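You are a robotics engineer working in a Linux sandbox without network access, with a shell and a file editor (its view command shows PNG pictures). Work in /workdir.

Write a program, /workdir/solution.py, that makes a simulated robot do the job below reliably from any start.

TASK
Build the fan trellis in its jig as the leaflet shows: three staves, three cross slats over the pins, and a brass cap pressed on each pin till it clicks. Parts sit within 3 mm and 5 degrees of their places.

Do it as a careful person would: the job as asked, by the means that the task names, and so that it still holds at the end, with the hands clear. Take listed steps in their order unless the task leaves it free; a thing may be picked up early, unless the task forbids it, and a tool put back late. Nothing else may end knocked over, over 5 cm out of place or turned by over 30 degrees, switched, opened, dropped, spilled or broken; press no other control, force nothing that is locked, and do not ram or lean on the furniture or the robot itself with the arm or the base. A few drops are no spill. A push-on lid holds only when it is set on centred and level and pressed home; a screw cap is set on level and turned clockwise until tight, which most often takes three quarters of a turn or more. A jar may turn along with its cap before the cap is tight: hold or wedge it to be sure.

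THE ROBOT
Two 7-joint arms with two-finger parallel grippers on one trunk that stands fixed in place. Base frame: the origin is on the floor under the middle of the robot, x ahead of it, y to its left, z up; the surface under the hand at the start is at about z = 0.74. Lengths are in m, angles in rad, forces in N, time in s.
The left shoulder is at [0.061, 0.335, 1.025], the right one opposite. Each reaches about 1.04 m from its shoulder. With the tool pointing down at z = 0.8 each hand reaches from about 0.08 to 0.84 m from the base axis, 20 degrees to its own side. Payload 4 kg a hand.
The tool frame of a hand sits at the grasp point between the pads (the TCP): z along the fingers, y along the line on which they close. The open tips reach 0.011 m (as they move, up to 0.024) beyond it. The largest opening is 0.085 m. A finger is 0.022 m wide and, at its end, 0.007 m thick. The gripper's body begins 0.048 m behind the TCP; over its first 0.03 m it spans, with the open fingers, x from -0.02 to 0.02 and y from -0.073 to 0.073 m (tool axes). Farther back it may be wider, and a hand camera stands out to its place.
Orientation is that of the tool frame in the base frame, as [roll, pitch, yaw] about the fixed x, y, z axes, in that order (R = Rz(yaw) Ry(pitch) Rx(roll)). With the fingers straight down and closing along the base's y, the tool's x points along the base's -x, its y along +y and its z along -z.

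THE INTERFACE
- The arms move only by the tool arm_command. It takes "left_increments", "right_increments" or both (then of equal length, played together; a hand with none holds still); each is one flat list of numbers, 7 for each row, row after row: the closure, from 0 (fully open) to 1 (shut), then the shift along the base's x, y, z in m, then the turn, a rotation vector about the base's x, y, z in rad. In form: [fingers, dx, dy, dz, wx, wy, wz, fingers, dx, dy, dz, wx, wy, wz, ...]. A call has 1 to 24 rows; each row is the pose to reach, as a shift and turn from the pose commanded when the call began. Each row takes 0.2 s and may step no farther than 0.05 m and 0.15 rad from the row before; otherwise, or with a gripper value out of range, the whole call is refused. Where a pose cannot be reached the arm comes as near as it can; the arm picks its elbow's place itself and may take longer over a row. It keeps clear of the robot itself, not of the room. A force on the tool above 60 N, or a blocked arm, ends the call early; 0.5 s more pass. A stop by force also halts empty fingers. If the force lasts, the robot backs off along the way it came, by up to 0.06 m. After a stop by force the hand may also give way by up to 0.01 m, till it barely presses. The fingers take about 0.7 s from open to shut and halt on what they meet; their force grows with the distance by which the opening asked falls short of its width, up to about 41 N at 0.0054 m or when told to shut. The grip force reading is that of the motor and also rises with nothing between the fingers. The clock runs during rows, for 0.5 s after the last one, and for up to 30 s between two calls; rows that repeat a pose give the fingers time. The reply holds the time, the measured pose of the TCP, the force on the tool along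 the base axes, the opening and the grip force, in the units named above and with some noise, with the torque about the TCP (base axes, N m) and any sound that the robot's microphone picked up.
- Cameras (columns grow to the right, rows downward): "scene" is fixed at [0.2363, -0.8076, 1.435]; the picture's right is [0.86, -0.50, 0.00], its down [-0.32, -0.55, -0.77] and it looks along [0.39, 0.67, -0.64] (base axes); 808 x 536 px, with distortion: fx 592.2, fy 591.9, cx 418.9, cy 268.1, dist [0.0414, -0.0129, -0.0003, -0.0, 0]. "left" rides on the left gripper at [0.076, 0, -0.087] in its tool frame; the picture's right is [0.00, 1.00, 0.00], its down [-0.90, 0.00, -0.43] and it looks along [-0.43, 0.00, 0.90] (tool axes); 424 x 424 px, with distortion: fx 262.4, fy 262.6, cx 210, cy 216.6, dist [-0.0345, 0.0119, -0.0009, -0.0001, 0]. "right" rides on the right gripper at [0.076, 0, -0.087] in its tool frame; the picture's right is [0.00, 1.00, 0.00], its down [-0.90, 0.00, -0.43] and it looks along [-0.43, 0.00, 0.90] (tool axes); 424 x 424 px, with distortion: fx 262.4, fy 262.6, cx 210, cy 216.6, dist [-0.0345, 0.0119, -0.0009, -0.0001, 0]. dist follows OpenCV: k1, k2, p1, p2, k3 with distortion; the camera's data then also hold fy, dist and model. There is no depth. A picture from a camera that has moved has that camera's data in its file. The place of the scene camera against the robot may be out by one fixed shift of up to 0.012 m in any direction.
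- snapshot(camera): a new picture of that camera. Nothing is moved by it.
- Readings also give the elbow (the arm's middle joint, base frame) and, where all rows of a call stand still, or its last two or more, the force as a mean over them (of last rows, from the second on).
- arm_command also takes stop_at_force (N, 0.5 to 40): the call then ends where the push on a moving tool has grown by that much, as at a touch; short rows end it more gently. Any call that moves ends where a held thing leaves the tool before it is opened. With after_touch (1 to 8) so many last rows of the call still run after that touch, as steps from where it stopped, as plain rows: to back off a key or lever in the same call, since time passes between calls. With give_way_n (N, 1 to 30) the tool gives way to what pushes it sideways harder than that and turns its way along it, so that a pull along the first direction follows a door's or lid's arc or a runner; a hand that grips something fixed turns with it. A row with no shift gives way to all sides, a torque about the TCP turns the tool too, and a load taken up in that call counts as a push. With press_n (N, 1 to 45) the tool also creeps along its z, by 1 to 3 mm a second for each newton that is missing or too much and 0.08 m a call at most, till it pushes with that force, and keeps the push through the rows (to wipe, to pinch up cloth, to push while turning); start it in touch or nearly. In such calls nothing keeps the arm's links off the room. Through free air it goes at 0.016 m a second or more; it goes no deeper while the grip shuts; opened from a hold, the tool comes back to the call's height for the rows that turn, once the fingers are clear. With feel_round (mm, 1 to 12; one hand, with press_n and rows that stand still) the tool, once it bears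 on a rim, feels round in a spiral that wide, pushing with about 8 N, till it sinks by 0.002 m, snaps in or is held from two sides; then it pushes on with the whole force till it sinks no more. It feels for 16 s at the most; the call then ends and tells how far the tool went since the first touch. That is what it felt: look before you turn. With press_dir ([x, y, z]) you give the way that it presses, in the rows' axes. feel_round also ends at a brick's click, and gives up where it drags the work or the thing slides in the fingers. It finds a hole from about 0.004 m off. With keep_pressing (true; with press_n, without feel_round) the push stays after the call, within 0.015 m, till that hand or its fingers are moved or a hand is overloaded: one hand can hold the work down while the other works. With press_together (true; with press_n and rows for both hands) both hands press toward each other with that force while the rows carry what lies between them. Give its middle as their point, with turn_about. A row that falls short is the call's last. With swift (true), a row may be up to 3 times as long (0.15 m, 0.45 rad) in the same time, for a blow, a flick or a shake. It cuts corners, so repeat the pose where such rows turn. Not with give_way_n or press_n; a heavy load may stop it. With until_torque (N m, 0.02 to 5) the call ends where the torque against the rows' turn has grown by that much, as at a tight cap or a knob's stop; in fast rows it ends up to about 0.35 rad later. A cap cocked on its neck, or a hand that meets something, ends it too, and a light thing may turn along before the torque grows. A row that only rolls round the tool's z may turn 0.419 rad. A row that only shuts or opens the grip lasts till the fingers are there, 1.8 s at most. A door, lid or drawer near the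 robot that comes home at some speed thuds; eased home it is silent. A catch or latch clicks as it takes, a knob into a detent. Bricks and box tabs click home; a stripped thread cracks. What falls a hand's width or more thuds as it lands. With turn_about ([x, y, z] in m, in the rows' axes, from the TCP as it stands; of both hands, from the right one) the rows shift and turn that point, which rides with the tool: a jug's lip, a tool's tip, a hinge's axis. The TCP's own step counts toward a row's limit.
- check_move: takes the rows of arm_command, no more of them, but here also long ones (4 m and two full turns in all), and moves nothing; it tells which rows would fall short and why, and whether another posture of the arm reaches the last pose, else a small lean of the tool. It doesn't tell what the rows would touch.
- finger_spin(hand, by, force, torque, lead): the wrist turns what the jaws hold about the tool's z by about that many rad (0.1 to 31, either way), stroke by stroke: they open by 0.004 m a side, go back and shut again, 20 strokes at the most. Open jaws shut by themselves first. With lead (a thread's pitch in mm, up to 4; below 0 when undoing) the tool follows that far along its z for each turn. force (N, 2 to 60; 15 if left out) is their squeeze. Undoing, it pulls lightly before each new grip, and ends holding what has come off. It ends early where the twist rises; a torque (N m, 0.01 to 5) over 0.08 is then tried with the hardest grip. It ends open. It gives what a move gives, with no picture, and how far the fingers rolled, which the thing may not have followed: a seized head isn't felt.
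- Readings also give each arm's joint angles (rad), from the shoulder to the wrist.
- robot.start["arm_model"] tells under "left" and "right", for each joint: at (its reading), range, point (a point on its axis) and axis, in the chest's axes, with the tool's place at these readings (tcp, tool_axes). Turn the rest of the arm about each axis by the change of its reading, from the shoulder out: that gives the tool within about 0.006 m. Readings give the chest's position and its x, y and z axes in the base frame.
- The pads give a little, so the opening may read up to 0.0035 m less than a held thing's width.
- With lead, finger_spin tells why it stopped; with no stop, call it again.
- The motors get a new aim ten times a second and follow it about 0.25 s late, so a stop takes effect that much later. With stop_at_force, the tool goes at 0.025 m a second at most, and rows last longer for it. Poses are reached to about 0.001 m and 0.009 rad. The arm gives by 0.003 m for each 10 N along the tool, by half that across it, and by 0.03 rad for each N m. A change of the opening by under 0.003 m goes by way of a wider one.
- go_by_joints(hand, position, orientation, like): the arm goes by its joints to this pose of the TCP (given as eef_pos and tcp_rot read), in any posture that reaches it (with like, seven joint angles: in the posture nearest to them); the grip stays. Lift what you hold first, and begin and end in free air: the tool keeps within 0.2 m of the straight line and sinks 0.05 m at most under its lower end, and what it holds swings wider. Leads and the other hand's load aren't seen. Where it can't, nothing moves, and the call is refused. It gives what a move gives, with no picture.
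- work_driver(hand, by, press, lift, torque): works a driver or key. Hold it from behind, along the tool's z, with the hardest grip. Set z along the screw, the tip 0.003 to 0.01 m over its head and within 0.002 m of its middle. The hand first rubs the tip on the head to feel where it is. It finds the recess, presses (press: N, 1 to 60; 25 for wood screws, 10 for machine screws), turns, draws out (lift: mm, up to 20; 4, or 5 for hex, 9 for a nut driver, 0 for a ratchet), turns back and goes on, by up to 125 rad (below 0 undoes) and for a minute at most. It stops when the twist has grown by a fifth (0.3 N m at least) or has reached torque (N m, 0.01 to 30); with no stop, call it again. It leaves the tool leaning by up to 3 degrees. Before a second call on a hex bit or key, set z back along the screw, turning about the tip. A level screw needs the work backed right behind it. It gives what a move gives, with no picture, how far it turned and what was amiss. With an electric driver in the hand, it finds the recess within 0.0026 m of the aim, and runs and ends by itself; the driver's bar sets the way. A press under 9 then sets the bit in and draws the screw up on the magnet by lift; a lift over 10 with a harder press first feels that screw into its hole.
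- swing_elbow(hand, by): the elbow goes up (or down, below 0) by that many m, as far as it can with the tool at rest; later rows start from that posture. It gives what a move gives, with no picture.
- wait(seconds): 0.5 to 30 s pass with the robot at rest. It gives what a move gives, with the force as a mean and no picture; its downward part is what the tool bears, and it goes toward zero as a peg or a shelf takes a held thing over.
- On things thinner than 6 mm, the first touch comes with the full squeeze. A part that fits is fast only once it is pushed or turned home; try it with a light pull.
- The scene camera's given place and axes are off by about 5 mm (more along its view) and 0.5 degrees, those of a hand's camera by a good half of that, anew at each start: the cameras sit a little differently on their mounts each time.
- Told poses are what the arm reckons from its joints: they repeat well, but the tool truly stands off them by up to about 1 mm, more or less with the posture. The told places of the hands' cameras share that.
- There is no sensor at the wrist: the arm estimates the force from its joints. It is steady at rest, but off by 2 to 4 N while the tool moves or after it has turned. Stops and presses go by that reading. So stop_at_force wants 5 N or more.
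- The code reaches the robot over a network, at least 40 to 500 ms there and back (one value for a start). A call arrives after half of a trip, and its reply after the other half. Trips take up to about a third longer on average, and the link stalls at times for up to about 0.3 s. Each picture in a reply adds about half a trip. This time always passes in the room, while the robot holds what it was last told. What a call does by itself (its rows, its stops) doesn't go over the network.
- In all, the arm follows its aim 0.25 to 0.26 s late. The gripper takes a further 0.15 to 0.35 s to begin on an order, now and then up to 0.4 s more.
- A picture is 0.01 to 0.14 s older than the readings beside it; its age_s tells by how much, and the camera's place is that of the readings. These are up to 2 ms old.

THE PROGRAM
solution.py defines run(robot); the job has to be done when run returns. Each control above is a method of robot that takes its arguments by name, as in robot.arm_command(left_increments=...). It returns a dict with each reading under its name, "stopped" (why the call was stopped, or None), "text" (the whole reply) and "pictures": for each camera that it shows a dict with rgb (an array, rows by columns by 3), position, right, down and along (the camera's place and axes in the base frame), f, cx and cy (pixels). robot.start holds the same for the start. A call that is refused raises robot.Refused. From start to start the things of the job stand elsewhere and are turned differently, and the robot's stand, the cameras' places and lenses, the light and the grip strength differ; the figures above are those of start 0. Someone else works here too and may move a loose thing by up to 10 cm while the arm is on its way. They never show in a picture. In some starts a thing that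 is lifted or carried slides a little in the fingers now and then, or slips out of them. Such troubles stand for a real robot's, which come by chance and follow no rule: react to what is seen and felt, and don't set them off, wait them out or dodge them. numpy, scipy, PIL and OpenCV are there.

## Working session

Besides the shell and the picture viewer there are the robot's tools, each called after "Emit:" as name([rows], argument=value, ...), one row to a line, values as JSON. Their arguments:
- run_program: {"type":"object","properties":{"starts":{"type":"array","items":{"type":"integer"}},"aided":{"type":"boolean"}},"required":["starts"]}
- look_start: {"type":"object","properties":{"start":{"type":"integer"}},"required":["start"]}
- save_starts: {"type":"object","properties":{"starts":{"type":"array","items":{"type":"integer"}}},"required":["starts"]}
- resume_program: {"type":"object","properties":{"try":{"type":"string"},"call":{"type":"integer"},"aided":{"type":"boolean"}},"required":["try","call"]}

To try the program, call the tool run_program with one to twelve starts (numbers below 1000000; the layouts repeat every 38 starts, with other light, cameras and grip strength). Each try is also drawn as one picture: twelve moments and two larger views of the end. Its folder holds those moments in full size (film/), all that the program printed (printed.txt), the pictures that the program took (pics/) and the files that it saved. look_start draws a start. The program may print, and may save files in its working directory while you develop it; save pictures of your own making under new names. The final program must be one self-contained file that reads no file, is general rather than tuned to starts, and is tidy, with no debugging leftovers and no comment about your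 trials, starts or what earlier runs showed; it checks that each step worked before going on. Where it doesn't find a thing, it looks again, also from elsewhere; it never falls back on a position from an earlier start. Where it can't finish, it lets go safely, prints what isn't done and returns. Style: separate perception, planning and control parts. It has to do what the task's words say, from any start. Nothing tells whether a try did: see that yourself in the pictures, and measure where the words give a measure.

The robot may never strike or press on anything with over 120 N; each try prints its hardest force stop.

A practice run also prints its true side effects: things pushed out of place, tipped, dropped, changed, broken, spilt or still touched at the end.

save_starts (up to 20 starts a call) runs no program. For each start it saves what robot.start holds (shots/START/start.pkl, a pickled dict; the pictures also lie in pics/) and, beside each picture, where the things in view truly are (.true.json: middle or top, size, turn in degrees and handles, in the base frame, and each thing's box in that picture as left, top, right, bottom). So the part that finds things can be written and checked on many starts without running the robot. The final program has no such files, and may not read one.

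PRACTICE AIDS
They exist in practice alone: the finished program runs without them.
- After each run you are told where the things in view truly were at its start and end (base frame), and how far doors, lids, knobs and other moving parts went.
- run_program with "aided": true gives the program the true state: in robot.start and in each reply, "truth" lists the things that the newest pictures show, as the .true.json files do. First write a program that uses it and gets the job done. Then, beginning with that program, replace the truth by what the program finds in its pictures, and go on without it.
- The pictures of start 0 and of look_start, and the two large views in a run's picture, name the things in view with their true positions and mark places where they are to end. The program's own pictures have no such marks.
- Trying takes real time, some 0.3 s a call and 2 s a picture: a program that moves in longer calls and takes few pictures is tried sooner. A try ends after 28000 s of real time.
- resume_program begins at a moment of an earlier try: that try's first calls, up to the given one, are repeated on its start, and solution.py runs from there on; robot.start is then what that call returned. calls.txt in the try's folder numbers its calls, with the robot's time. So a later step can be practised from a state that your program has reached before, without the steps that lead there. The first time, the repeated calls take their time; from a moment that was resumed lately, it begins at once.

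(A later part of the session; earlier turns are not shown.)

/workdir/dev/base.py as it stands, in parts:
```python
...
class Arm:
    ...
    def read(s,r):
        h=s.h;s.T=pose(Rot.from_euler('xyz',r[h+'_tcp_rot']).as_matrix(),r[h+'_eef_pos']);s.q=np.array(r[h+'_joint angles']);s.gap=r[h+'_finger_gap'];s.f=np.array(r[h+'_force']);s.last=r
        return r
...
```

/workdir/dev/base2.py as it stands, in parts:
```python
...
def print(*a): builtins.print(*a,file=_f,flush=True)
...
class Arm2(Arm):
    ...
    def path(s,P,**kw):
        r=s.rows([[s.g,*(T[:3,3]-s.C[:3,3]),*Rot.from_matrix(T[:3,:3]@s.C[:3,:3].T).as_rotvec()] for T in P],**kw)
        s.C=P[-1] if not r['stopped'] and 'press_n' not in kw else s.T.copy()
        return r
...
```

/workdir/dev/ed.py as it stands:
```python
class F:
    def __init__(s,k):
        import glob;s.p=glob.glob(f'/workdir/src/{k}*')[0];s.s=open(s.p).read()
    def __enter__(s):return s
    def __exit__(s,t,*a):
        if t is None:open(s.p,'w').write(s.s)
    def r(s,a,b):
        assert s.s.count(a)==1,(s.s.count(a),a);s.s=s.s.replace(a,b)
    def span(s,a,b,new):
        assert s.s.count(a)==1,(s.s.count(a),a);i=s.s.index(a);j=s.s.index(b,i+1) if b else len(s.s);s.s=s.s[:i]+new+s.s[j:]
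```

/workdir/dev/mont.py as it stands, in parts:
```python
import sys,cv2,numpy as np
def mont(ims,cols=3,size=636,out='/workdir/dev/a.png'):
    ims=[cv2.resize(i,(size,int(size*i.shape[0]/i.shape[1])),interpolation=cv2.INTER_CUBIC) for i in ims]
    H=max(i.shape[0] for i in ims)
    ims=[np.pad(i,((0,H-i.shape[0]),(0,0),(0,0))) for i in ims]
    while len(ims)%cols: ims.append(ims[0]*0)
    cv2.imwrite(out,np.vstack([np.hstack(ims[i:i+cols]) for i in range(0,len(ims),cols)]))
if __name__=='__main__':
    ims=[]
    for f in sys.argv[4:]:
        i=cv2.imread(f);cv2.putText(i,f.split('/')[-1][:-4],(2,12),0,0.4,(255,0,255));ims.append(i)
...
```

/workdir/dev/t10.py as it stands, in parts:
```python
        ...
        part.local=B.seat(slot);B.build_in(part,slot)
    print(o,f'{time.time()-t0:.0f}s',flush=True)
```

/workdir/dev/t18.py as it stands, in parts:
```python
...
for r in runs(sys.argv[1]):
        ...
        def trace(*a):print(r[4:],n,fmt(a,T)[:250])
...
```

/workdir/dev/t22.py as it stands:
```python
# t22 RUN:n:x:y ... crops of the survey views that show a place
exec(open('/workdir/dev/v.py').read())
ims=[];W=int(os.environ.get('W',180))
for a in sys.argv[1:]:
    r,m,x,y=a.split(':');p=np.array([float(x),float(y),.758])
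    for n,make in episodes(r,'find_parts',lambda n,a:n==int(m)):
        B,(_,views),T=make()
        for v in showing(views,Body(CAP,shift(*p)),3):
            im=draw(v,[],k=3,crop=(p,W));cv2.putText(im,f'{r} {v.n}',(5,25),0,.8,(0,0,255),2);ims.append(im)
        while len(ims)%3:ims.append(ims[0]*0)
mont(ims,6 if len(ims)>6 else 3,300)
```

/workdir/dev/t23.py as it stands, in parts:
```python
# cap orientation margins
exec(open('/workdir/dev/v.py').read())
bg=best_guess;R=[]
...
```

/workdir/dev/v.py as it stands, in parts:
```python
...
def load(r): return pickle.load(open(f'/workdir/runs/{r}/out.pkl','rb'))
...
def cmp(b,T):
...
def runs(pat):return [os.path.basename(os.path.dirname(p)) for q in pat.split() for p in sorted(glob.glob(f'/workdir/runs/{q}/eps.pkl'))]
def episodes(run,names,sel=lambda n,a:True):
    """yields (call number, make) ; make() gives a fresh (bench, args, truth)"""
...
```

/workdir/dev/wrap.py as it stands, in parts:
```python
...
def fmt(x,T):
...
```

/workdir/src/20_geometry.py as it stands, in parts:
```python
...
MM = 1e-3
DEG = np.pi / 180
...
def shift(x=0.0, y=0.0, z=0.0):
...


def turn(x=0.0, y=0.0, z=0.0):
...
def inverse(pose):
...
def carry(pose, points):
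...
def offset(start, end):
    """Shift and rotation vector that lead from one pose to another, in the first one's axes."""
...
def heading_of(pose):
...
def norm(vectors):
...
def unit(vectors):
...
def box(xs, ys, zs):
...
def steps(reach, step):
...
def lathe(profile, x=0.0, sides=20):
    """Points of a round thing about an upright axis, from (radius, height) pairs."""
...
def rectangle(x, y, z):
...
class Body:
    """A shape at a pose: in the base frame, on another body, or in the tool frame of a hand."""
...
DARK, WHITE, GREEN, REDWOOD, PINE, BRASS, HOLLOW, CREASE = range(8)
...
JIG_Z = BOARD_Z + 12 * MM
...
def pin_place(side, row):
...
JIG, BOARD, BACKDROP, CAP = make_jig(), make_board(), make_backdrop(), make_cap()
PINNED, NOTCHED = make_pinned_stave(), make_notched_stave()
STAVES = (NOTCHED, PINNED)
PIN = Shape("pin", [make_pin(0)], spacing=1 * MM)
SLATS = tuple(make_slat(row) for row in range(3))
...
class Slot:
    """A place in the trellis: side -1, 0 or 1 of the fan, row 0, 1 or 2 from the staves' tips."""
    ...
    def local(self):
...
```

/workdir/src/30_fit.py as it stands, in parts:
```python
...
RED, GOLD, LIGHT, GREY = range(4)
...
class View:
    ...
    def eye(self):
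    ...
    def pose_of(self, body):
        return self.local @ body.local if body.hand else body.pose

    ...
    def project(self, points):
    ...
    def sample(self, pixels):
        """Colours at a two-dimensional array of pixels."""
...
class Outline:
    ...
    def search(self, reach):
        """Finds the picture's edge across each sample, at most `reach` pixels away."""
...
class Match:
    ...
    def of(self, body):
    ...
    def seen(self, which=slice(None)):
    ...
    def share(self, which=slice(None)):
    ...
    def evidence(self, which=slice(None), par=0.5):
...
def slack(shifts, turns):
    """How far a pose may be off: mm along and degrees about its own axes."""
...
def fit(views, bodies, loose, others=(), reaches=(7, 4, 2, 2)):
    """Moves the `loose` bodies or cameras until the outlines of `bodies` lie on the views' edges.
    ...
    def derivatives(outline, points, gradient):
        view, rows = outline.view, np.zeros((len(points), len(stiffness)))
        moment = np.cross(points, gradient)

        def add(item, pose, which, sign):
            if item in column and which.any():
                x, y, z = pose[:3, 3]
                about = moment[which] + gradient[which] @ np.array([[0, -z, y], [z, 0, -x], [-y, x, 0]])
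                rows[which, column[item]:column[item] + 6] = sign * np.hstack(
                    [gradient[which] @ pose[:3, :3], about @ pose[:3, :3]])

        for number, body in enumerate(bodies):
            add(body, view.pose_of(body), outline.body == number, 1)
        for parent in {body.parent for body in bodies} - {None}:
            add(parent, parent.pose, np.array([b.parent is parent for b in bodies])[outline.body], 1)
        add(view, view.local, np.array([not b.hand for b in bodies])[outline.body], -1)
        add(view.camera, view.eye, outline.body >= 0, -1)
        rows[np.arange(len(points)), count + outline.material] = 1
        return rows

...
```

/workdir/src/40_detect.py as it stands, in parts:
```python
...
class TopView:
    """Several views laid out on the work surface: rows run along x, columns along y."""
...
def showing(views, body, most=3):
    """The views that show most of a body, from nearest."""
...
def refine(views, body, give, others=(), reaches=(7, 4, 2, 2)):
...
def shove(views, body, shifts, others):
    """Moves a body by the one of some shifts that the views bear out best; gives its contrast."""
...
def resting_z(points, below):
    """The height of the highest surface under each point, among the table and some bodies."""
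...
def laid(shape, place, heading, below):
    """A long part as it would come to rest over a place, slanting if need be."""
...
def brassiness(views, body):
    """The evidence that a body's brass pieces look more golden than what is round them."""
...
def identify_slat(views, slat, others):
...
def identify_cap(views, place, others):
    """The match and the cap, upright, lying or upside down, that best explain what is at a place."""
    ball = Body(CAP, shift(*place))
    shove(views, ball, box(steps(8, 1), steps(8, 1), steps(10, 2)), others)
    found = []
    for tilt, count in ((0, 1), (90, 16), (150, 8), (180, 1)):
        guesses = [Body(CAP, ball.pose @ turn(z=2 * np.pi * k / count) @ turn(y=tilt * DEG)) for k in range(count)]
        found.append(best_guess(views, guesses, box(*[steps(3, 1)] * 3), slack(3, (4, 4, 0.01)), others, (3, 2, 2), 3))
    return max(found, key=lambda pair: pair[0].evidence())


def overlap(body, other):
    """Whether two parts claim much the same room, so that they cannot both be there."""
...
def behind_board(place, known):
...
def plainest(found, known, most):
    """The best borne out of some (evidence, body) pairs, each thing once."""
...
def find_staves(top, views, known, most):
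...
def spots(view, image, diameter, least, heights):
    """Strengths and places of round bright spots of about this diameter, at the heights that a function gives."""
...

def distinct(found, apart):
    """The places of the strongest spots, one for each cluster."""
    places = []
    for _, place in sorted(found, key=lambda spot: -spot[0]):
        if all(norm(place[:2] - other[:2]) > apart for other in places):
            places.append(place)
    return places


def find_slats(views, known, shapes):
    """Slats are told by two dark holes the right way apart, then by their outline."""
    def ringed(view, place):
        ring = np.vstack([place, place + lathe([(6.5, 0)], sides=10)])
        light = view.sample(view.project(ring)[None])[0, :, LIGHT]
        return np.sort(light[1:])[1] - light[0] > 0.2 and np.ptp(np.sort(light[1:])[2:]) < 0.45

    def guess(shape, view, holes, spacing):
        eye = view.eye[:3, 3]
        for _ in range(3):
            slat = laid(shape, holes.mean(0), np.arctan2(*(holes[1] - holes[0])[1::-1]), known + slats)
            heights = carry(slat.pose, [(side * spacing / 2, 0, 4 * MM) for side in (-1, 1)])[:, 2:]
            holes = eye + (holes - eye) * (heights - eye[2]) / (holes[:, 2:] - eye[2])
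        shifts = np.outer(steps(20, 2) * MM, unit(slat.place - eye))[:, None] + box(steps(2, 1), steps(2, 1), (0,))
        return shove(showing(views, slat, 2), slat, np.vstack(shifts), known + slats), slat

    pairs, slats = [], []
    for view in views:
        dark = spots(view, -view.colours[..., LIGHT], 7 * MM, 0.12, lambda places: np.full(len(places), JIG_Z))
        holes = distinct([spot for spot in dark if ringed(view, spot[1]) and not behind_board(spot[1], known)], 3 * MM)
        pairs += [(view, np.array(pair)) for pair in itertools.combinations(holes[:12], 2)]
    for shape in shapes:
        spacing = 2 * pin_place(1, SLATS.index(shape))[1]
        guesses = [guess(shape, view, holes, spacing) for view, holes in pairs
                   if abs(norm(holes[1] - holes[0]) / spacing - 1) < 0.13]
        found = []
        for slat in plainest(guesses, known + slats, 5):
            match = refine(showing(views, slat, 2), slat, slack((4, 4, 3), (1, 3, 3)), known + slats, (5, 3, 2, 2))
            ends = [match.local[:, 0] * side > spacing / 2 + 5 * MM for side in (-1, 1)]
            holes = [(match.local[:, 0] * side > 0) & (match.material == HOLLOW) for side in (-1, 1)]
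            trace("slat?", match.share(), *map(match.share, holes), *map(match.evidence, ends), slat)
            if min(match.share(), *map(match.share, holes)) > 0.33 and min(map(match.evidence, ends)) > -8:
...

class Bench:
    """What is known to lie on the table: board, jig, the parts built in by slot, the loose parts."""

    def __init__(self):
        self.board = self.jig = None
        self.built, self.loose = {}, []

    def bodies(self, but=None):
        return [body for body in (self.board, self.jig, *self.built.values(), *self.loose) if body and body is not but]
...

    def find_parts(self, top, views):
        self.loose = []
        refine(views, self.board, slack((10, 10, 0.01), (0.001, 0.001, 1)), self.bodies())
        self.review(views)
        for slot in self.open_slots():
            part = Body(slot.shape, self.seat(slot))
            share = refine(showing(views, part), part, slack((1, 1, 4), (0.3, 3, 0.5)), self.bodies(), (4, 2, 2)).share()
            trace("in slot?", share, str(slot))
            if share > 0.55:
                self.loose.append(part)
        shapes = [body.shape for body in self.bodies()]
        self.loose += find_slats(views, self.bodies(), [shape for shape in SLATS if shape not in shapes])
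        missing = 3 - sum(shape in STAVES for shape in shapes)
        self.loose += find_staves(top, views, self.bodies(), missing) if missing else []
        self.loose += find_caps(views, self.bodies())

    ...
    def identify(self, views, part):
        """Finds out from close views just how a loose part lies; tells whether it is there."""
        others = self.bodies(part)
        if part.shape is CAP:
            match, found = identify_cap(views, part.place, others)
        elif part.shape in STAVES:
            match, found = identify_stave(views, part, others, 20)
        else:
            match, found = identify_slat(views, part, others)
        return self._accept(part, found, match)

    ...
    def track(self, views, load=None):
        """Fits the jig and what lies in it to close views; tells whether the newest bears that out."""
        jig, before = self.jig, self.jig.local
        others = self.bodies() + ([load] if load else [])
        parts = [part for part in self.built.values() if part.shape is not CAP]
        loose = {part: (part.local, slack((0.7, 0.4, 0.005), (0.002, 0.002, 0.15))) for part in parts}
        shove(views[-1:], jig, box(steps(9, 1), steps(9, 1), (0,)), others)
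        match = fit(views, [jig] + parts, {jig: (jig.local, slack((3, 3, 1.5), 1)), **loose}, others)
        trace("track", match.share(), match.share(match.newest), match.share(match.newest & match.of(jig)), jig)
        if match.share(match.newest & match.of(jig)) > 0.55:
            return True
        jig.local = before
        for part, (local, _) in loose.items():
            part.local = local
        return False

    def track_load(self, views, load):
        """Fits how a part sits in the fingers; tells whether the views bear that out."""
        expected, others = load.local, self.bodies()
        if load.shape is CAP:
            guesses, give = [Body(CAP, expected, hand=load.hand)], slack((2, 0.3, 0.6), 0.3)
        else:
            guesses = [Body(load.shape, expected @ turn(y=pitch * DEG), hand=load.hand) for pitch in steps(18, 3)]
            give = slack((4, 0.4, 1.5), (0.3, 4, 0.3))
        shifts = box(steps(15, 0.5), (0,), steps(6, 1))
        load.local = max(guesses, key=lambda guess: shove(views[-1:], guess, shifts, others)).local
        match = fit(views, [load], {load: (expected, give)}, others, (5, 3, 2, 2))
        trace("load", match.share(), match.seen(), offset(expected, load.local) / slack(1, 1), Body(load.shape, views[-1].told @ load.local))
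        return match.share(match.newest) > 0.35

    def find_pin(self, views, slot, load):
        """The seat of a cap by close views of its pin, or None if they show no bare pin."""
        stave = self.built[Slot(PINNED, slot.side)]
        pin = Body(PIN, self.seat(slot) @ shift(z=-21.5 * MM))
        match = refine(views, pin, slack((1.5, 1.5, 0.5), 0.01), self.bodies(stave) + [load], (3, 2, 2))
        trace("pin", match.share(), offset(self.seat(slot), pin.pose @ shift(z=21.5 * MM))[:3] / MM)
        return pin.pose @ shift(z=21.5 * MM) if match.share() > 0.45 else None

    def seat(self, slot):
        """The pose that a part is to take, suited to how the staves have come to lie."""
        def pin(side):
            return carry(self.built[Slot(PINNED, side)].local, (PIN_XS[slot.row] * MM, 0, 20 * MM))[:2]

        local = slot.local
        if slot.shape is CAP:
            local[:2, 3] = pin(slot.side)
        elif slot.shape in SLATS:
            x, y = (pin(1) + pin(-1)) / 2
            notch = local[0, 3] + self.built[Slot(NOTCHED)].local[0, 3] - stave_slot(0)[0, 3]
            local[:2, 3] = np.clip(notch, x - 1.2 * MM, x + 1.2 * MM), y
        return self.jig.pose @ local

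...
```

```bash
cd /workdir && cp -r src /tmp/src_010 && python - <<'E'
import sys;sys.path.insert(0,'dev')
from ed import F
with F('30') as f:
    f.r("return self.local @ body.local if body.hand else body.pose","return self.local @ body.pose if body.hand else body.pose")
    f.r("add(parent, parent.pose, np.array","add(parent, view.pose_of(parent), np.array")
with F('40') as f:
    f.r("if match.share(match.newest & match.of(jig)) > 0.55:","if match.share(match.newest) > 0.55 and match.share(match.newest & match.of(jig)) > 0.36:")
    f.span("    def track_load(","    def seat(",'''    def track_load(self, views, load):
        """Fits how a part sits in the fingers; tells whether the views bear that out.

        It sits much as it was gripped, unless it has slid down the fingers and tipped between them.
        """
        others, grip = self.bodies(), Body(None, np.eye(4), hand=load.hand)
        held = Body(load.shape, load.local, grip, load.hand)
        pitches = (0,) if load.shape is CAP else steps(18, 1.5)
        guesses = [Body(load.shape, turn(y=pitch * DEG) @ load.local, hand=load.hand) for pitch in pitches]
        shifts = box(steps(2, 0.5), (0,), steps(6, 0.5) + 4)
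        grip.local = max(guesses, key=lambda guess: shove(views[-1:], guess, shifts, others)).local @ inverse(load.local)
        firm, slid = slack((2, 0.3, 0.6), 0.3), slack((0.6, 0.3, 3), (0.3, 3, 0.3))
        for give in (firm, slid) if load.shape is CAP else (slid,):
            match = fit(views, [held], {grip: (np.eye(4), give)}, others, (5, 3, 2, 2))
            if grip.local[0, 3] < 1.5 * MM:
                break
        load.local = held.pose
        trace("load", match.share(), match.seen(), offset(np.eye(4), grip.local) / slack(1, 1), Body(load.shape, views[-1].told @ load.local))
        return match.share(match.newest) > 0.35

    def find_pin(self, views, slot, load):
        """The seat of a cap by close views of its pin, or None if they show no bare pin."""
        others = self.bodies(self.built[Slot(PINNED, slot.side)]) + [load]
        cap, pin = Body(CAP, self.seat(slot)), Body(PIN, self.seat(slot) @ shift(z=-21.5 * MM))
        capped = refine(views, cap, slack((1, 1, 2), 2), others, (4, 2, 2)).share()
        bare = refine(views, pin, slack((1.5, 1.5, 0.5), 0.01), others, (3, 2, 2)).share()
        trace("pin", bare, capped, offset(self.seat(slot), pin.pose @ shift(z=21.5 * MM))[:3] / MM)
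        return pin.pose @ shift(z=21.5 * MM) if bare > max(capped, 0.28) else None

''')
    f.r("""    return max(found, key=lambda pair: pair[0].evidence())
""","""    return max(found, key=lambda pair: pair[0].evidence() + 12 * (pair is found[0]))
""")
    f.r("""            match, found = identify_cap(views, part.place, others)
""","""            match, found = identify_cap(views, part.place, others)
            if any(overlap(found, other) for other in others if other.shape is not CAP):
                return False
""")
E
(python dev/t18.py "010_start[0-3] 007_*" "track_load find_pin" > /tmp/a & python dev/t18.py "010_start[4-9] 010_start??" "track_load find_pin" > /tmp/b; wait); cat /tmp/a /tmp/b | python -c "
import sys,re,numpy as np
E={}
for l in sys.stdin:
    if ' pin ' in l:
        a=l.split();E.setdefault('pin',[]).append([float(a[3]),float(a[4])])
        if float(a[3])-float(a[4])<.2:print(l.strip())
        continue
    e=re.search(r'<(\w+) e\[(.*?)\] t(\d+)/(\d+)',l)
    if not e:print(l.strip());continue
    v=np.array(e[2].split(),float);E.setdefault(e[1],[]).append([np.hypot(*v[:2]),abs(v[2])])
    if np.hypot(*v[:2])>2 or abs(v[2])>2 or abs(int(e[3])-int(e[4]))>1:print(l.strip())
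for k,v in E.items():print(k,len(v),np.median(v,0).round(2))"
```

```text
start2 104 load 0.78 938 [0.1 -0.4 2.7 -0.2 -1.2 0.1] <pinned e[0.3 -0.7 -1.3] t1/3>
start3 268 load 0.53 437 [0.0 -0.1 -2.4 0.0 4.1 0.1] <long e[-0.9 -0.3 -6.1] t7/3>
start3 280 load 0.72 398 [-0.1 0.0 -5.3 -0.0 2.3 -0.0] <long e[-6.9 -9.7 -5.3] t8/5>
start3 343 load 0.54 436 [0.0 -0.0 -2.2 0.0 3.5 0.3] <long e[-1.0 -0.9 -6.1] t8/3>
start3 355 load 0.71 398 [-0.1 -0.0 -5.2 0.0 1.7 0.0] <long e[-6.5 -8.7 -5.0] t8/5>
start3 408 load 0.73 483 [-0.2 -0.0 2.1 0.0 -2.9 0.2] <long e[-0.6 -0.7 1.3] t2/4>
start3 419 load 0.78 436 [-0.4 0.0 -4.5 -0.0 -4.8 -0.0] <long e[-2.0 -2.1 -0.1] t5/7>
start3 431 load 0.59 458 [0.0 -0.1 -1.4 0.0 4.4 0.0] <long e[-3.1 -3.1 -6.4] t2/5>
start0 55 load 0.71 426 [-0.9 0.0 3.0 -0.0 1.5 -0.1] <notched e[-1.1 -1.1 -3.7] t2/0>
start0 135 load 0.61 387 [-0.5 -0.2 2.4 -0.0 -1.7 0.1] <pinned e[-1.5 -1.5 -0.4] t2/0>
start0 137 load 0.65 458 [-0.4 -0.1 0.9 -0.1 -0.4 0.1] <pinned e[-0.7 -1.4 -1.1] t0/2>
start0 178 load 0.69 243 [0.0 -0.1 1.3 0.0 -2.8 0.1] <medium e[-0.4 -0.3 1.8] t3/5>
start1 357 load 0.77 68.4 [0.7 0.0 0.3 -0.0 -0.0 0.0] <cap e[0.8 -0.4 3.4] t1/1>
start1 359 load 0.77 56.1 [0.0 0.1 0.2 -0.0 -0.0 0.0] <cap e[0.8 -0.8 2.6] t0/0>
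start3 202 load 0.74 74.3 [0.1 0.0 3.4 -0.0 -1.6 -0.0] <cap e[-0.5 -0.4 -4.4] t1/2>
start3 329 load 0.79 76.8 [-2.7 0.1 0.1 -0.1 -0.0 0.0] <cap e[-1.3 -2.2 -3.8] t3/10>
start3 331 load 0.49 71.8 [1.0 0.2 0.0 -0.1 0.0 -0.0] <cap e[-0.8 -1.4 -3.9] t3/10>
start4 237 load 0.66 688 [1.0 0.0 5.7 0.0 -9.2 -0.1] <short e[-0.2 -0.1 -0.4] t9/11>
start17 196 load 0.71 779 [0.5 -0.1 0.3 -0.0 -0.8 0.2] <short e[0.6 2.0 -0.7] t1/1>
start17 340 load 0.61 132 [1.4 -0.1 0.3 0.0 -0.0 -0.0] <cap e[1.0 2.0 -0.2] t0/0>
start20 58 load 0.77 928 [-1.5 0.2 4.2 -0.1 1.1 0.0] <notched e[0.9 -1.0 -3.6] t1/0>
start20 111 load 0.74 734 [-0.6 -0.1 2.6 -0.2 3.0 -0.0] <pinned e[0.4 -0.9 -1.8] t3/1>
notched 20 [0.72 0.45]
pinned 36 [0.6 0.7]
short 18 [0.78 0.4 ]
medium 18 [0.42 0.25]
long 24 [0.94 0.85]
cap 106 [0.73 0.4 ]
pin 69 [0.63 0.08]
```

```bash
cd /workdir && python - <<'E'
import sys;sys.path.insert(0,'dev')
from ed import F
with F('40') as f:
    f.r("""        firm, slid = slack((2, 0.3, 0.6), 0.3), slack((0.6, 0.3, 3), (0.3, 3, 0.3))
""","""        firm = slack((2, 0.3, 0.6), 0.3)
        slid = slack((1.5 if load.shape in STAVES else 0.6, 0.3, 2), (0.3, 3, 0.3))
""")
    f.span("def distinct(","class Bench",'''def distinct(found, apart):
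    """The strongest of some spots (strength, place, ...), one for each cluster."""
    chosen = []
    for spot in sorted(found, key=lambda spot: -spot[0]):
        if all(norm(spot[1][:2] - other[1][:2]) > apart for other in chosen):
            chosen.append(spot)
    return chosen


def find_hole_pairs(views, known):
    """Pairs of dark spots in an even, lighter ring: their places, and the places they were seen from."""
    def ringed(view, place):
        ring = np.vstack([place, place + lathe([(6.5, 0)], sides=10)])
        light = view.sample(view.project(ring)[None])[0, :, LIGHT]
        return np.sort(light[1:])[1] - light[0] > 0.2 and np.ptp(np.sort(light[1:])[2:]) < 0.45

    groups = []
    for view in views:
        dark = spots(view, -view.colours[..., LIGHT], 7 * MM, 0.12, lambda places: np.full(len(places), JIG_Z))
        holes = [(strength, place, view.eye[:3, 3]) for strength, place in dark
                 if ringed(view, place) and not behind_board(place, known)]
        groups.append(distinct(holes, 3 * MM)[:12])
    groups.append(distinct(itertools.chain(*groups), 8 * MM)[:30])
    return [(np.array([a[1], b[1]]), np.array([a[2], b[2]]))
            for holes in groups for a, b in itertools.combinations(holes, 2)]


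def slat_evidence(match):
    """How well a slat is borne out by its holes or else by its whole outline; 0 if it is not."""
    slat, along = match.bodies[0], match.local[:, 0]
    ends = [along * side > slat.shape.corners[:, 0].max() - 13 * MM for side in (-1, 1)]
    holes = [(along * side > 0) & (match.material == HOLLOW) for side in (-1, 1)]
    worst_hole, worst_end = min(map(match.share, holes)), min(map(match.evidence, ends))
    trace("slat?", match.share(), match.seen(), *map(match.share, holes), *map(match.evidence, ends), slat)
    by_holes = min(match.share() - 0.15, worst_hole) > 0.33 and worst_end > -8
    by_outline = match.share() > 0.65 and worst_end > 6
    return max(0.3 * match.evidence() + sum(map(match.evidence, ends + holes)), 1) * (by_holes or by_outline)


def find_slat(views, shape, pairs, known):
    """A list of the one slat, or of none, that has two holes the right way apart."""
    spacing = 2 * pin_place(1, SLATS.index(shape))[1]

    def guess(holes, eyes):
        for _ in range(3):
            slat = laid(shape, holes.mean(0), np.arctan2(*(holes[1] - holes[0])[1::-1]), known)
            heights = carry(slat.pose, [(side * spacing / 2, 0, 4 * MM) for side in (-1, 1)])[:, 2:]
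            holes = eyes + (holes - eyes) * (heights - eyes[:, 2:]) / (holes - eyes)[:, 2:]
        sight = unit(slat.place - eyes.mean(0))
        shifts = np.outer(steps(20, 2) * MM, sight)[:, None] + box(steps(2, 1), steps(2, 1), (0,))
        return shove(showing(views, slat), slat, np.vstack(shifts), known), slat

    guesses = [guess(holes, eyes) for holes, eyes in pairs if abs(norm(holes[1] - holes[0]) / spacing - 1) < 0.13]
    matches = [refine(showing(views, slat), slat, slack((4, 4, 3), (1, 3, 3)), known, (5, 3, 2, 2))
               for slat in plainest(guesses, known, 5)]
    found = [(slat_evidence(match), match.bodies[0]) for match in matches]
    return plainest([pair for pair in found if pair[0] > 0], known, 1)


def find_tipped_slat(top, views, shape, known):
    """The same for a slat that hides its holes, from pale bars on the board or the jig."""
    pine = np.clip(top.known - top.green - top.white - top.dark, 0, 1)
    for body in known:
        for solid in (solid for solid in body.shape.solids if solid.material in (PINE, REDWOOD)):
            cells = (carry(body.pose, solid.points)[:, :2] - top.CORNER) / top.CELL
            cv2.fillConvexPoly(pine, cv2.convexHull(cells[:, ::-1].round().astype(np.int32)), 0.2)
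    half = shape.corners[:, 0].max() / MM
    bar = [(rectangle(half, 4, 0), 1.0)]
    bar += [(rectangle(half, 2, 0) + (0, side * 17 * MM, 0), -0.5) for side in (-1, 1)]
    bar += [(rectangle(6, 5, 0) + (side * (half + 10) * MM, 0, 0), -0.1) for side in (-1, 1)]
    peaks = top.peaks([(pine, bar)], np.arange(0, 180, 3) * DEG, apart=(0.1, 0.012))
    found = []
    for _, pose in itertools.islice((peak for peak in peaks if not behind_board(peak[1][:3, 3], known)), 3):
        guess = laid(shape, pose[:3, 3], heading_of(pose), known)
        match, slat = identify_slat(showing(views, guess), guess, known)
        found.append((slat_evidence(match), slat))
    return plainest([pair for pair in found if pair[0] > 0], known, 1)


def find_caps(views, known):
    """Brass spots that are no pins and no known caps, as upright caps, the plainest first."""
    glints = [spot for view in views for spot in spots(
        view, view.colours[..., GOLD] - 0.7 * np.maximum(view.colours[..., RED], 0), 15 * MM, 0.13,
        lambda p: resting_z(p, known) + 7.5 * MM)]
    brass = [carry(body.pose, solid.middle) for body in known for solid in body.shape.solids if solid.material == BRASS]
    found = []
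    for _, place in distinct(glints, 9 * MM)[:50]:
        cap = Body(CAP, shift(*place))
        near, shifts = showing(views, cap), box(steps(8, 1), steps(8, 1), (0,))
        shifts[:, 2] = resting_z(place + shifts, known) + 7.5 * MM - place[2]
        shove(near, cap, shifts, known)
        share = refine(near, cap, slack((4, 4, 2), 0.1), known, (2, 2)).share()
        trace("cap?", share, brassiness(near, cap), cap) if share > 0.3 else 0
        if share > 0.36 and all(norm(cap.place[:2] - other[:2]) > 9 * MM for other in brass):
            found.append((share - behind_board(cap.place, known), cap))
    return plainest(found, known, 12)


''')
    f.span("        shapes = [body.shape for body in self.bodies()]","        self.loose += find_caps(",'''        pairs = find_hole_pairs(views, self.bodies())
        for shape in self.unseen_slats():
            self.loose += find_slat(views, shape, pairs, self.bodies())
        missing = 3 - sum(body.shape in STAVES for body in self.bodies())
        self.loose += find_staves(top, views, self.bodies(), missing) if missing else []
        for shape in self.unseen_slats():
            self.loose += find_tipped_slat(top, views, shape, self.bodies())
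''')
    f.r("    def find_parts(self, top, views):",'''    def unseen_slats(self):
        return [shape for shape in SLATS if all(body.shape is not shape for body in self.bodies())]

    def find_parts(self, top, views):''')
E
cat > dev/t24.py <<'E'
# t24 RUNS k : surveys again; prints what is missed or false
exec(open('/workdir/dev/v.py').read())
for r in runs(sys.argv[1])[int(sys.argv[2])::2]:
    for n,make in episodes(r,'find_parts'):
        B,args,T=make();t0=time.time();L=[]
        def trace(*a):L.append(f'{r} {n} '+fmt(a,T))
        B.find_parts(TopView(args[1]),args[1])
        seen=[];[seen.append(t) for t in T if not any(t['name']==u['name'] and norm(np.subtract(t['centre'],u['centre']))<.005 for u in seen)]
        miss=[f"{t['name'][:5]}{t['centre'][:2]}t{t['tilt']}" for t in seen if any(k in t['name'] for k in('stave','slat',' cap')) and not any(b.shape.name.split()[0] in t['name'] and norm(b.place[:2]-t['centre'][:2])<.012 for b in B.bodies())]
        print(r[:3]+r[9:].rjust(3),n,f'{time.time()-t0:.0f}s',''.join(cmp(b,T) for b in B.loose),'MISS '+' '.join(miss) if miss else '',flush=True)
        print('\n'.join(L),file=open('/tmp/tr'+sys.argv[2],'a'))
E
rm -f /tmp/tr?; time (python dev/t24.py "010_* 007_start[02]" 0 > /tmp/a & python dev/t24.py "010_* 007_start[02]" 1 > /tmp/b; wait); cat /tmp/a /tmp/b | wc -l; sort /tmp/a /tmp/b | grep 'MISS\|!\|[a-z][4-9]\|[a-z][0-9][0-9]'
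```

```text
74
007  0 102 14s  sh1 me1 lo1 pi0 pi1 c2 c1 c0 c1 c1 c![ 0.66 -0.38  0.76] c8 
007  0 228 6s  lo1 c1 c2 c0 c1 c1 c7 c![ 0.9  -0.23  0.75] 
007  0 254 7s  lo1 c1 c2 c0 c1 c1 c0 c![ 0.94 -0.41  0.75] c![ 0.92 -0.37  0.75] c![ 0.92 -0.23  0.75] 
007  0 282 5s  lo1 c2 c2 c0 c1 c![ 0.44 -0.35  0.75] c![ 0.91 -0.2   0.75] c![ 0.93 -0.2   0.75] MISS brass[0.448, -0.454]t0
007  0 309 5s  lo1 c2 c2 c0 c1 c![ 0.44 -0.35  0.75] c![0.53 0.   0.78] c![ 0.92 -0.19  0.75] c![ 0.9  -0.22  0.75] MISS brass[0.448, -0.454]t0
007  0 336 8s  lo1 c1 c2 c0 c1 c1 c7 c![ 0.94 -0.41  0.75] c![ 0.92 -0.37  0.75] c![ 0.92 -0.22  0.75] 
007  0 43 15s  sh1 me1 lo1 pi1 pi1 no1 c2 c2 c0 c1 c0 c8 c![ 0.95 -0.4   0.75] 
007  2 106 14s  sh0 me0 lo0 pi1 pi1 pi292/-49! c1 c0 c1 c1 c![0.34 0.22 0.75] c7 c![0.34 0.26 0.75] c![ 0.94 -0.14  0.75] MISS notch[0.333, 0.36]t0 brass[0.424, -0.188]t0
007  2 138 11s  sh1 me1 lo1 pi1 pi1 no9 c1 c0 c1 c1 c7 c![0.34 0.22 0.75] c![0.35 0.34 0.75] c![0.34 0.23 0.75] c8 c![0.34 0.29 0.75] c![0.35 0.42 0.75] c![0.35 0.38 0.75] 
007  2 170 14s  sh0 me0 lo0 pi1 pi1 no14 c0 c0 c2 c1 c1 c0 c![0.35 0.23 0.76] c![0.97 0.6  0.75] c![ 0.97 -0.61  0.75] MISS notch[0.333, 0.36]t0
007  2 203 13s  sh0 me0 lo0 pi1 pi1 no10/-179! c1 c1 c1 c1 c![0.34 0.34 0.75] c7 c7 c![0.34 0.23 0.75] c![ 0.95 -0.14  0.75] c![ 0.94 -0.19  0.75] 
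007  2 235 14s  sh0 me1 lo0 pi1 pi1 no12 c1 c0 c1 c1 c7 c![0.34 0.22 0.75] c![0.35 0.31 0.75] c8 
007  2 267 15s  sh0 me0 lo0 pi1 pi1 no12 c1 c1 c1 c1 c1 c2 c![0.97 0.6  0.75] c![ 0.97 -0.61  0.75] MISS notch[0.333, 0.36]t0
007  2 42 15s  sh0 me0 lo0 pi1 no1 pi1 c0 c1 c0 c0 c1 c2 c![ 0.95 -0.53  0.75] 
010  0 106 15s  sh2 me2 lo1 pi0 pi1 c2 c2 c2 c1 c2 c![ 0.66 -0.38  0.76] c8 
010  0 224 10s  me2 lo1 c2 c1 c2 c2 c1 c8 
010  0 341 2s  c2 c2 c1 c2 c![0.52 0.08 0.78] c7 c![ 0.94 -0.41  0.75] c![ 0.92 -0.37  0.75] c![ 0.92 -0.23  0.75] 
010  0 42 16s  sh1 me1 lo1 pi0 pi0 no0 c2 c2 c1 c2 c1 c![ 0.66 -0.38  0.76] c8 c![ 0.95 -0.4   0.75] 
010  0 471 2s  c1 c![ 0.44 -0.35  0.75] c![ 0.91 -0.2   0.75] c![ 0.93 -0.2   0.75] 
010  0 551 2s  c1 c8 c![ 0.53 -0.04  0.78] c![ 0.92 -0.19  0.75] 
010  0 585 2s  c1 c7 c![ 0.94 -0.41  0.75] c![ 0.92 -0.37  0.75] 
010  0 725 2s  c8 c![ 0.53 -0.04  0.78] c![ 0.9  -0.19  0.75] 
010  2 388 2s  c2 c![0.71 0.21 0.78] c![0.52 0.11 0.78] c![ 0.94 -0.14  0.75] 
010  2 424 2s  c1 c![0.53 0.07 0.78] c![0.52 0.1  0.78] c![0.7  0.21 0.78] 
010  2 460 2s  c1 c![0.7  0.21 0.78] c![0.97 0.6  0.75] c![ 0.97 -0.61  0.75] 
010  2 487 2s  c1 c![0.52 0.11 0.78] 
010  2 523 2s  c1 c![0.7  0.21 0.78] c![0.52 0.11 0.78] 
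010  2 555 2s  c2 c![0.97 0.6  0.75] c![0.98 0.63 0.75] 
010  3 1068 2s  c1 c![ 0.52 -0.42  0.75] c![ 0.96 -0.36  0.75] 
010  3 1124 2s  c1 c2 c![0.97 0.6  0.75] c![ 0.97 -0.61  0.75] 
010  3 146 11s  sh2 me1 lo1 pi10 c2 c2 c1 c1 c2 c![ 0.75 -0.26  0.76] c8 c![0.97 0.56 0.75] c![ 0.88 -0.13  0.75] 
010  3 317 7s  lo1 c2 c2 c1 c1 c3 c7 c![ 0.94 -0.27  0.75] c![ 0.92 -0.07  0.75] 
010  3 395 7s  lo1 c2 c2 c2 c1 c3 c7 c![0.39 0.11 0.77] c![0.97 0.6  0.75] 
010  3 42 17s  sh2 me1 lo2 pi0 pi1 no0 c1 c2 c1 c1 c2 c![ 0.52 -0.42  0.75] c![ 0.75 -0.2   0.76] c![ 0.93 -0.11  0.75] 
010  3 470 5s  lo1 c2 c2 c2 c2 c2 c![ 0.52 -0.42  0.75] 
010  3 583 2s  c2 c2 c1 c1 c6 
010  3 631 2s  c2 c2 c1 c3 c8 c![0.97 0.6  0.75] c![0.98 0.63 0.75] c![0.99 0.59 0.75] 
010  3 679 2s  c2 c2 c1 c3 c7 c![ 0.95 -0.28  0.75] 
010  3 758 2s  c2 c2 c2 c8 c![ 0.88 -0.13  0.75] 
010  3 896 2s  c2 c8 c![ 0.95 -0.32  0.75] 
010  3 941 2s  c1 c8 c![0.97 0.04 0.75] c![0.97 0.59 0.75] c![0.97 0.61 0.75] c![ 0.87 -0.31  0.75] 
010  3 969 1s  c2 c![ 0.52 -0.42  0.75] 
010  4 272 2s  sh1 c1 c2 c2 c1 c1 c3 c![0.97 0.6  0.75] c![ 0.97 -0.61  0.75] 
010  5 498 1s  c1 c1 c![0.97 0.6  0.75] c![ 0.97 -0.61  0.75] 
010  7 202 6s  lo1 c0 c1 c1 c2 c1 c0 c![0.48 0.11 0.78] c![0.97 0.56 0.75] c![ 0.94 -0.21  0.75] 
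010  7 401 2s  c1 c1 c![0.67 0.18 0.78] c![0.66 0.   0.78] 
010  7 42 12s  sh1 me1 lo1 pi1 pi1 no0 c0 c0 c1 c1 c0 c6 
010  7 436 2s  c1 c0 c![0.68 0.17 0.78] c![0.97 0.6  0.75] 
010 17 106 10s  sh2 me2 lo2 pi0 pi2 c2 c2 c2 c2 c2 c1 c![ 0.97 -0.13  0.75] 
010 17 232 4s  lo2 c3 c2 c2 c2 c2 c2 c![ 0.94 -0.34  0.75] 
010 17 42 14s  sh2 me2 lo2 pi0 no1 pi1 c2 c2 c2 c2 c2 c1 c![ 0.71 -0.33  0.76] 
010 18 339 2s  c2 c1 c0 c2 c2 c![ 0.92 -0.33  0.75] c![ 0.94 -0.3   0.75] 
010 18 45 16s  sh1 me1 lo1 pi1 pi1 no0 c1 c2 c1 c2 c1 c2 c![ 0.79 -0.2   0.76] c![ 0.71 -0.21  0.76] c![ 0.71 -0.28  0.76] c![ 0.95 -0.16  0.75] 
010 18 484 2s  c1 c0 c0 c![ 0.99 -0.3   0.75] 
010 20 45 17s  sh1 me0 lo0 pi1 no1 pi1 c1 c1 c1 c0 c0 c3 c![ 0.94 -0.12  0.75] 
010 28 225 5s  lo1/-2! c1 c1 c1 c1 c6 c3 c![ 0.93 -0.13  0.75] 
010 28 256 5s  lo1/-2! c1 c1 c1 c1 c0 c1 c![0.63 0.02 0.78] c![0.62 0.1  0.78] c![ 0.96 -0.36  0.75] c![ 0.93 -0.26  0.75] c![ 0.87 -0.3   0.75] 
010 28 283 7s  lo1/-2! c1 c1 c1 c0 c0 c1 
010 28 311 5s  lo1/-2! c1 c1 c2 c1 c0 c6 c![ 0.94 -0.14  0.75] c![ 0.87 -0.3   0.75] c![ 0.94 -0.11  0.75] 
010 28 338 5s  lo1/-2! c1 c1 c1 c1 c7 c6 c![ 0.94 -0.14  0.75] c![ 0.87 -0.3   0.75] c![ 0.88 -0.13  0.75] c![ 0.93 -0.25  0.75] 
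010 28 365 6s  lo1/-2! c1 c1 c0 c1 c0 c1 c![0.97 0.6  0.75] c![ 0.92 -0.09  0.75] 
010 28 45 14s  sh1 me1 lo1 pi1 pi1 no1 c1 c1 c1 c0 c0 c6 c![ 0.74 -0.2   0.76] c![ 0.93 -0.15  0.75] c![ 0.87 -0.3   0.75] c![ 0.93 -0.11  0.75] 
010 30 203 5s  lo0 c1 c1 c1 c1 c2 c1 c![ 0.87 -0.13  0.75] c![0.95 0.65 0.75] c![ 0.93 -0.13  0.75] 
010 30 42 14s  sh0 me0 lo0 pi0 no1 pi2 c1 c0 c0 c0 c1 c1 c![ 0.66 -0.28  0.76] c![ 0.75 -0.2   0.76] c![ 0.86 -0.3   0.75] c![ 0.93 -0.15  0.75] 
real	4m36.706s
user	8m47.480s
sys	0m2.050s
```

```bash
cd /workdir && cat /tmp/tr? | grep 'cap?' | python -c "
import sys,re,numpy as np
R={}
for l in sys.stdin:
    a=l.split();s,b=float(a[3]),float(a[4]);v=np.array(re.search(r'\[(.*?)\]',l)[1].split(),float)
    k=('back' if v[0]>850 else 'falsejig' if v[2]>770 else 'false') if 'e[' not in l else 'true' if np.hypot(*v[:2])<4 else 'off'
    R.setdefault(k,[]).append((s,b))
for k,v in R.items():print(k,len(v),np.percentile(v,(2,10,50,90,98),axis=0).T.round(2).tolist())"; W=60 python dev/t22.py 010_start0:471:.434:-.349 007_start0:282:.448:-.454 010_start3:969:.508:-.419 007_start2:106:.424:-.188
```

```text
true 393 [[0.38, 0.56, 0.72, 0.85, 0.88], [-10.0, -2.21, 30.0, 45.0, 45.0]]
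off 136 [[0.31, 0.33, 0.39, 0.48, 0.59], [-12.96, 5.9, 30.0, 45.0, 45.0]]
back 250 [[0.3, 0.31, 0.34, 0.44, 0.52], [-11.51, 0.0, 14.85, 19.74, 27.61]]
false 91 [[0.3, 0.31, 0.35, 0.46, 0.69], [-8.67, 1.91, 30.0, 45.0, 45.0]]
falsejig 95 [[0.3, 0.31, 0.35, 0.4, 0.44], [-19.61, -2.9, 19.1, 41.06, 45.0]]
```

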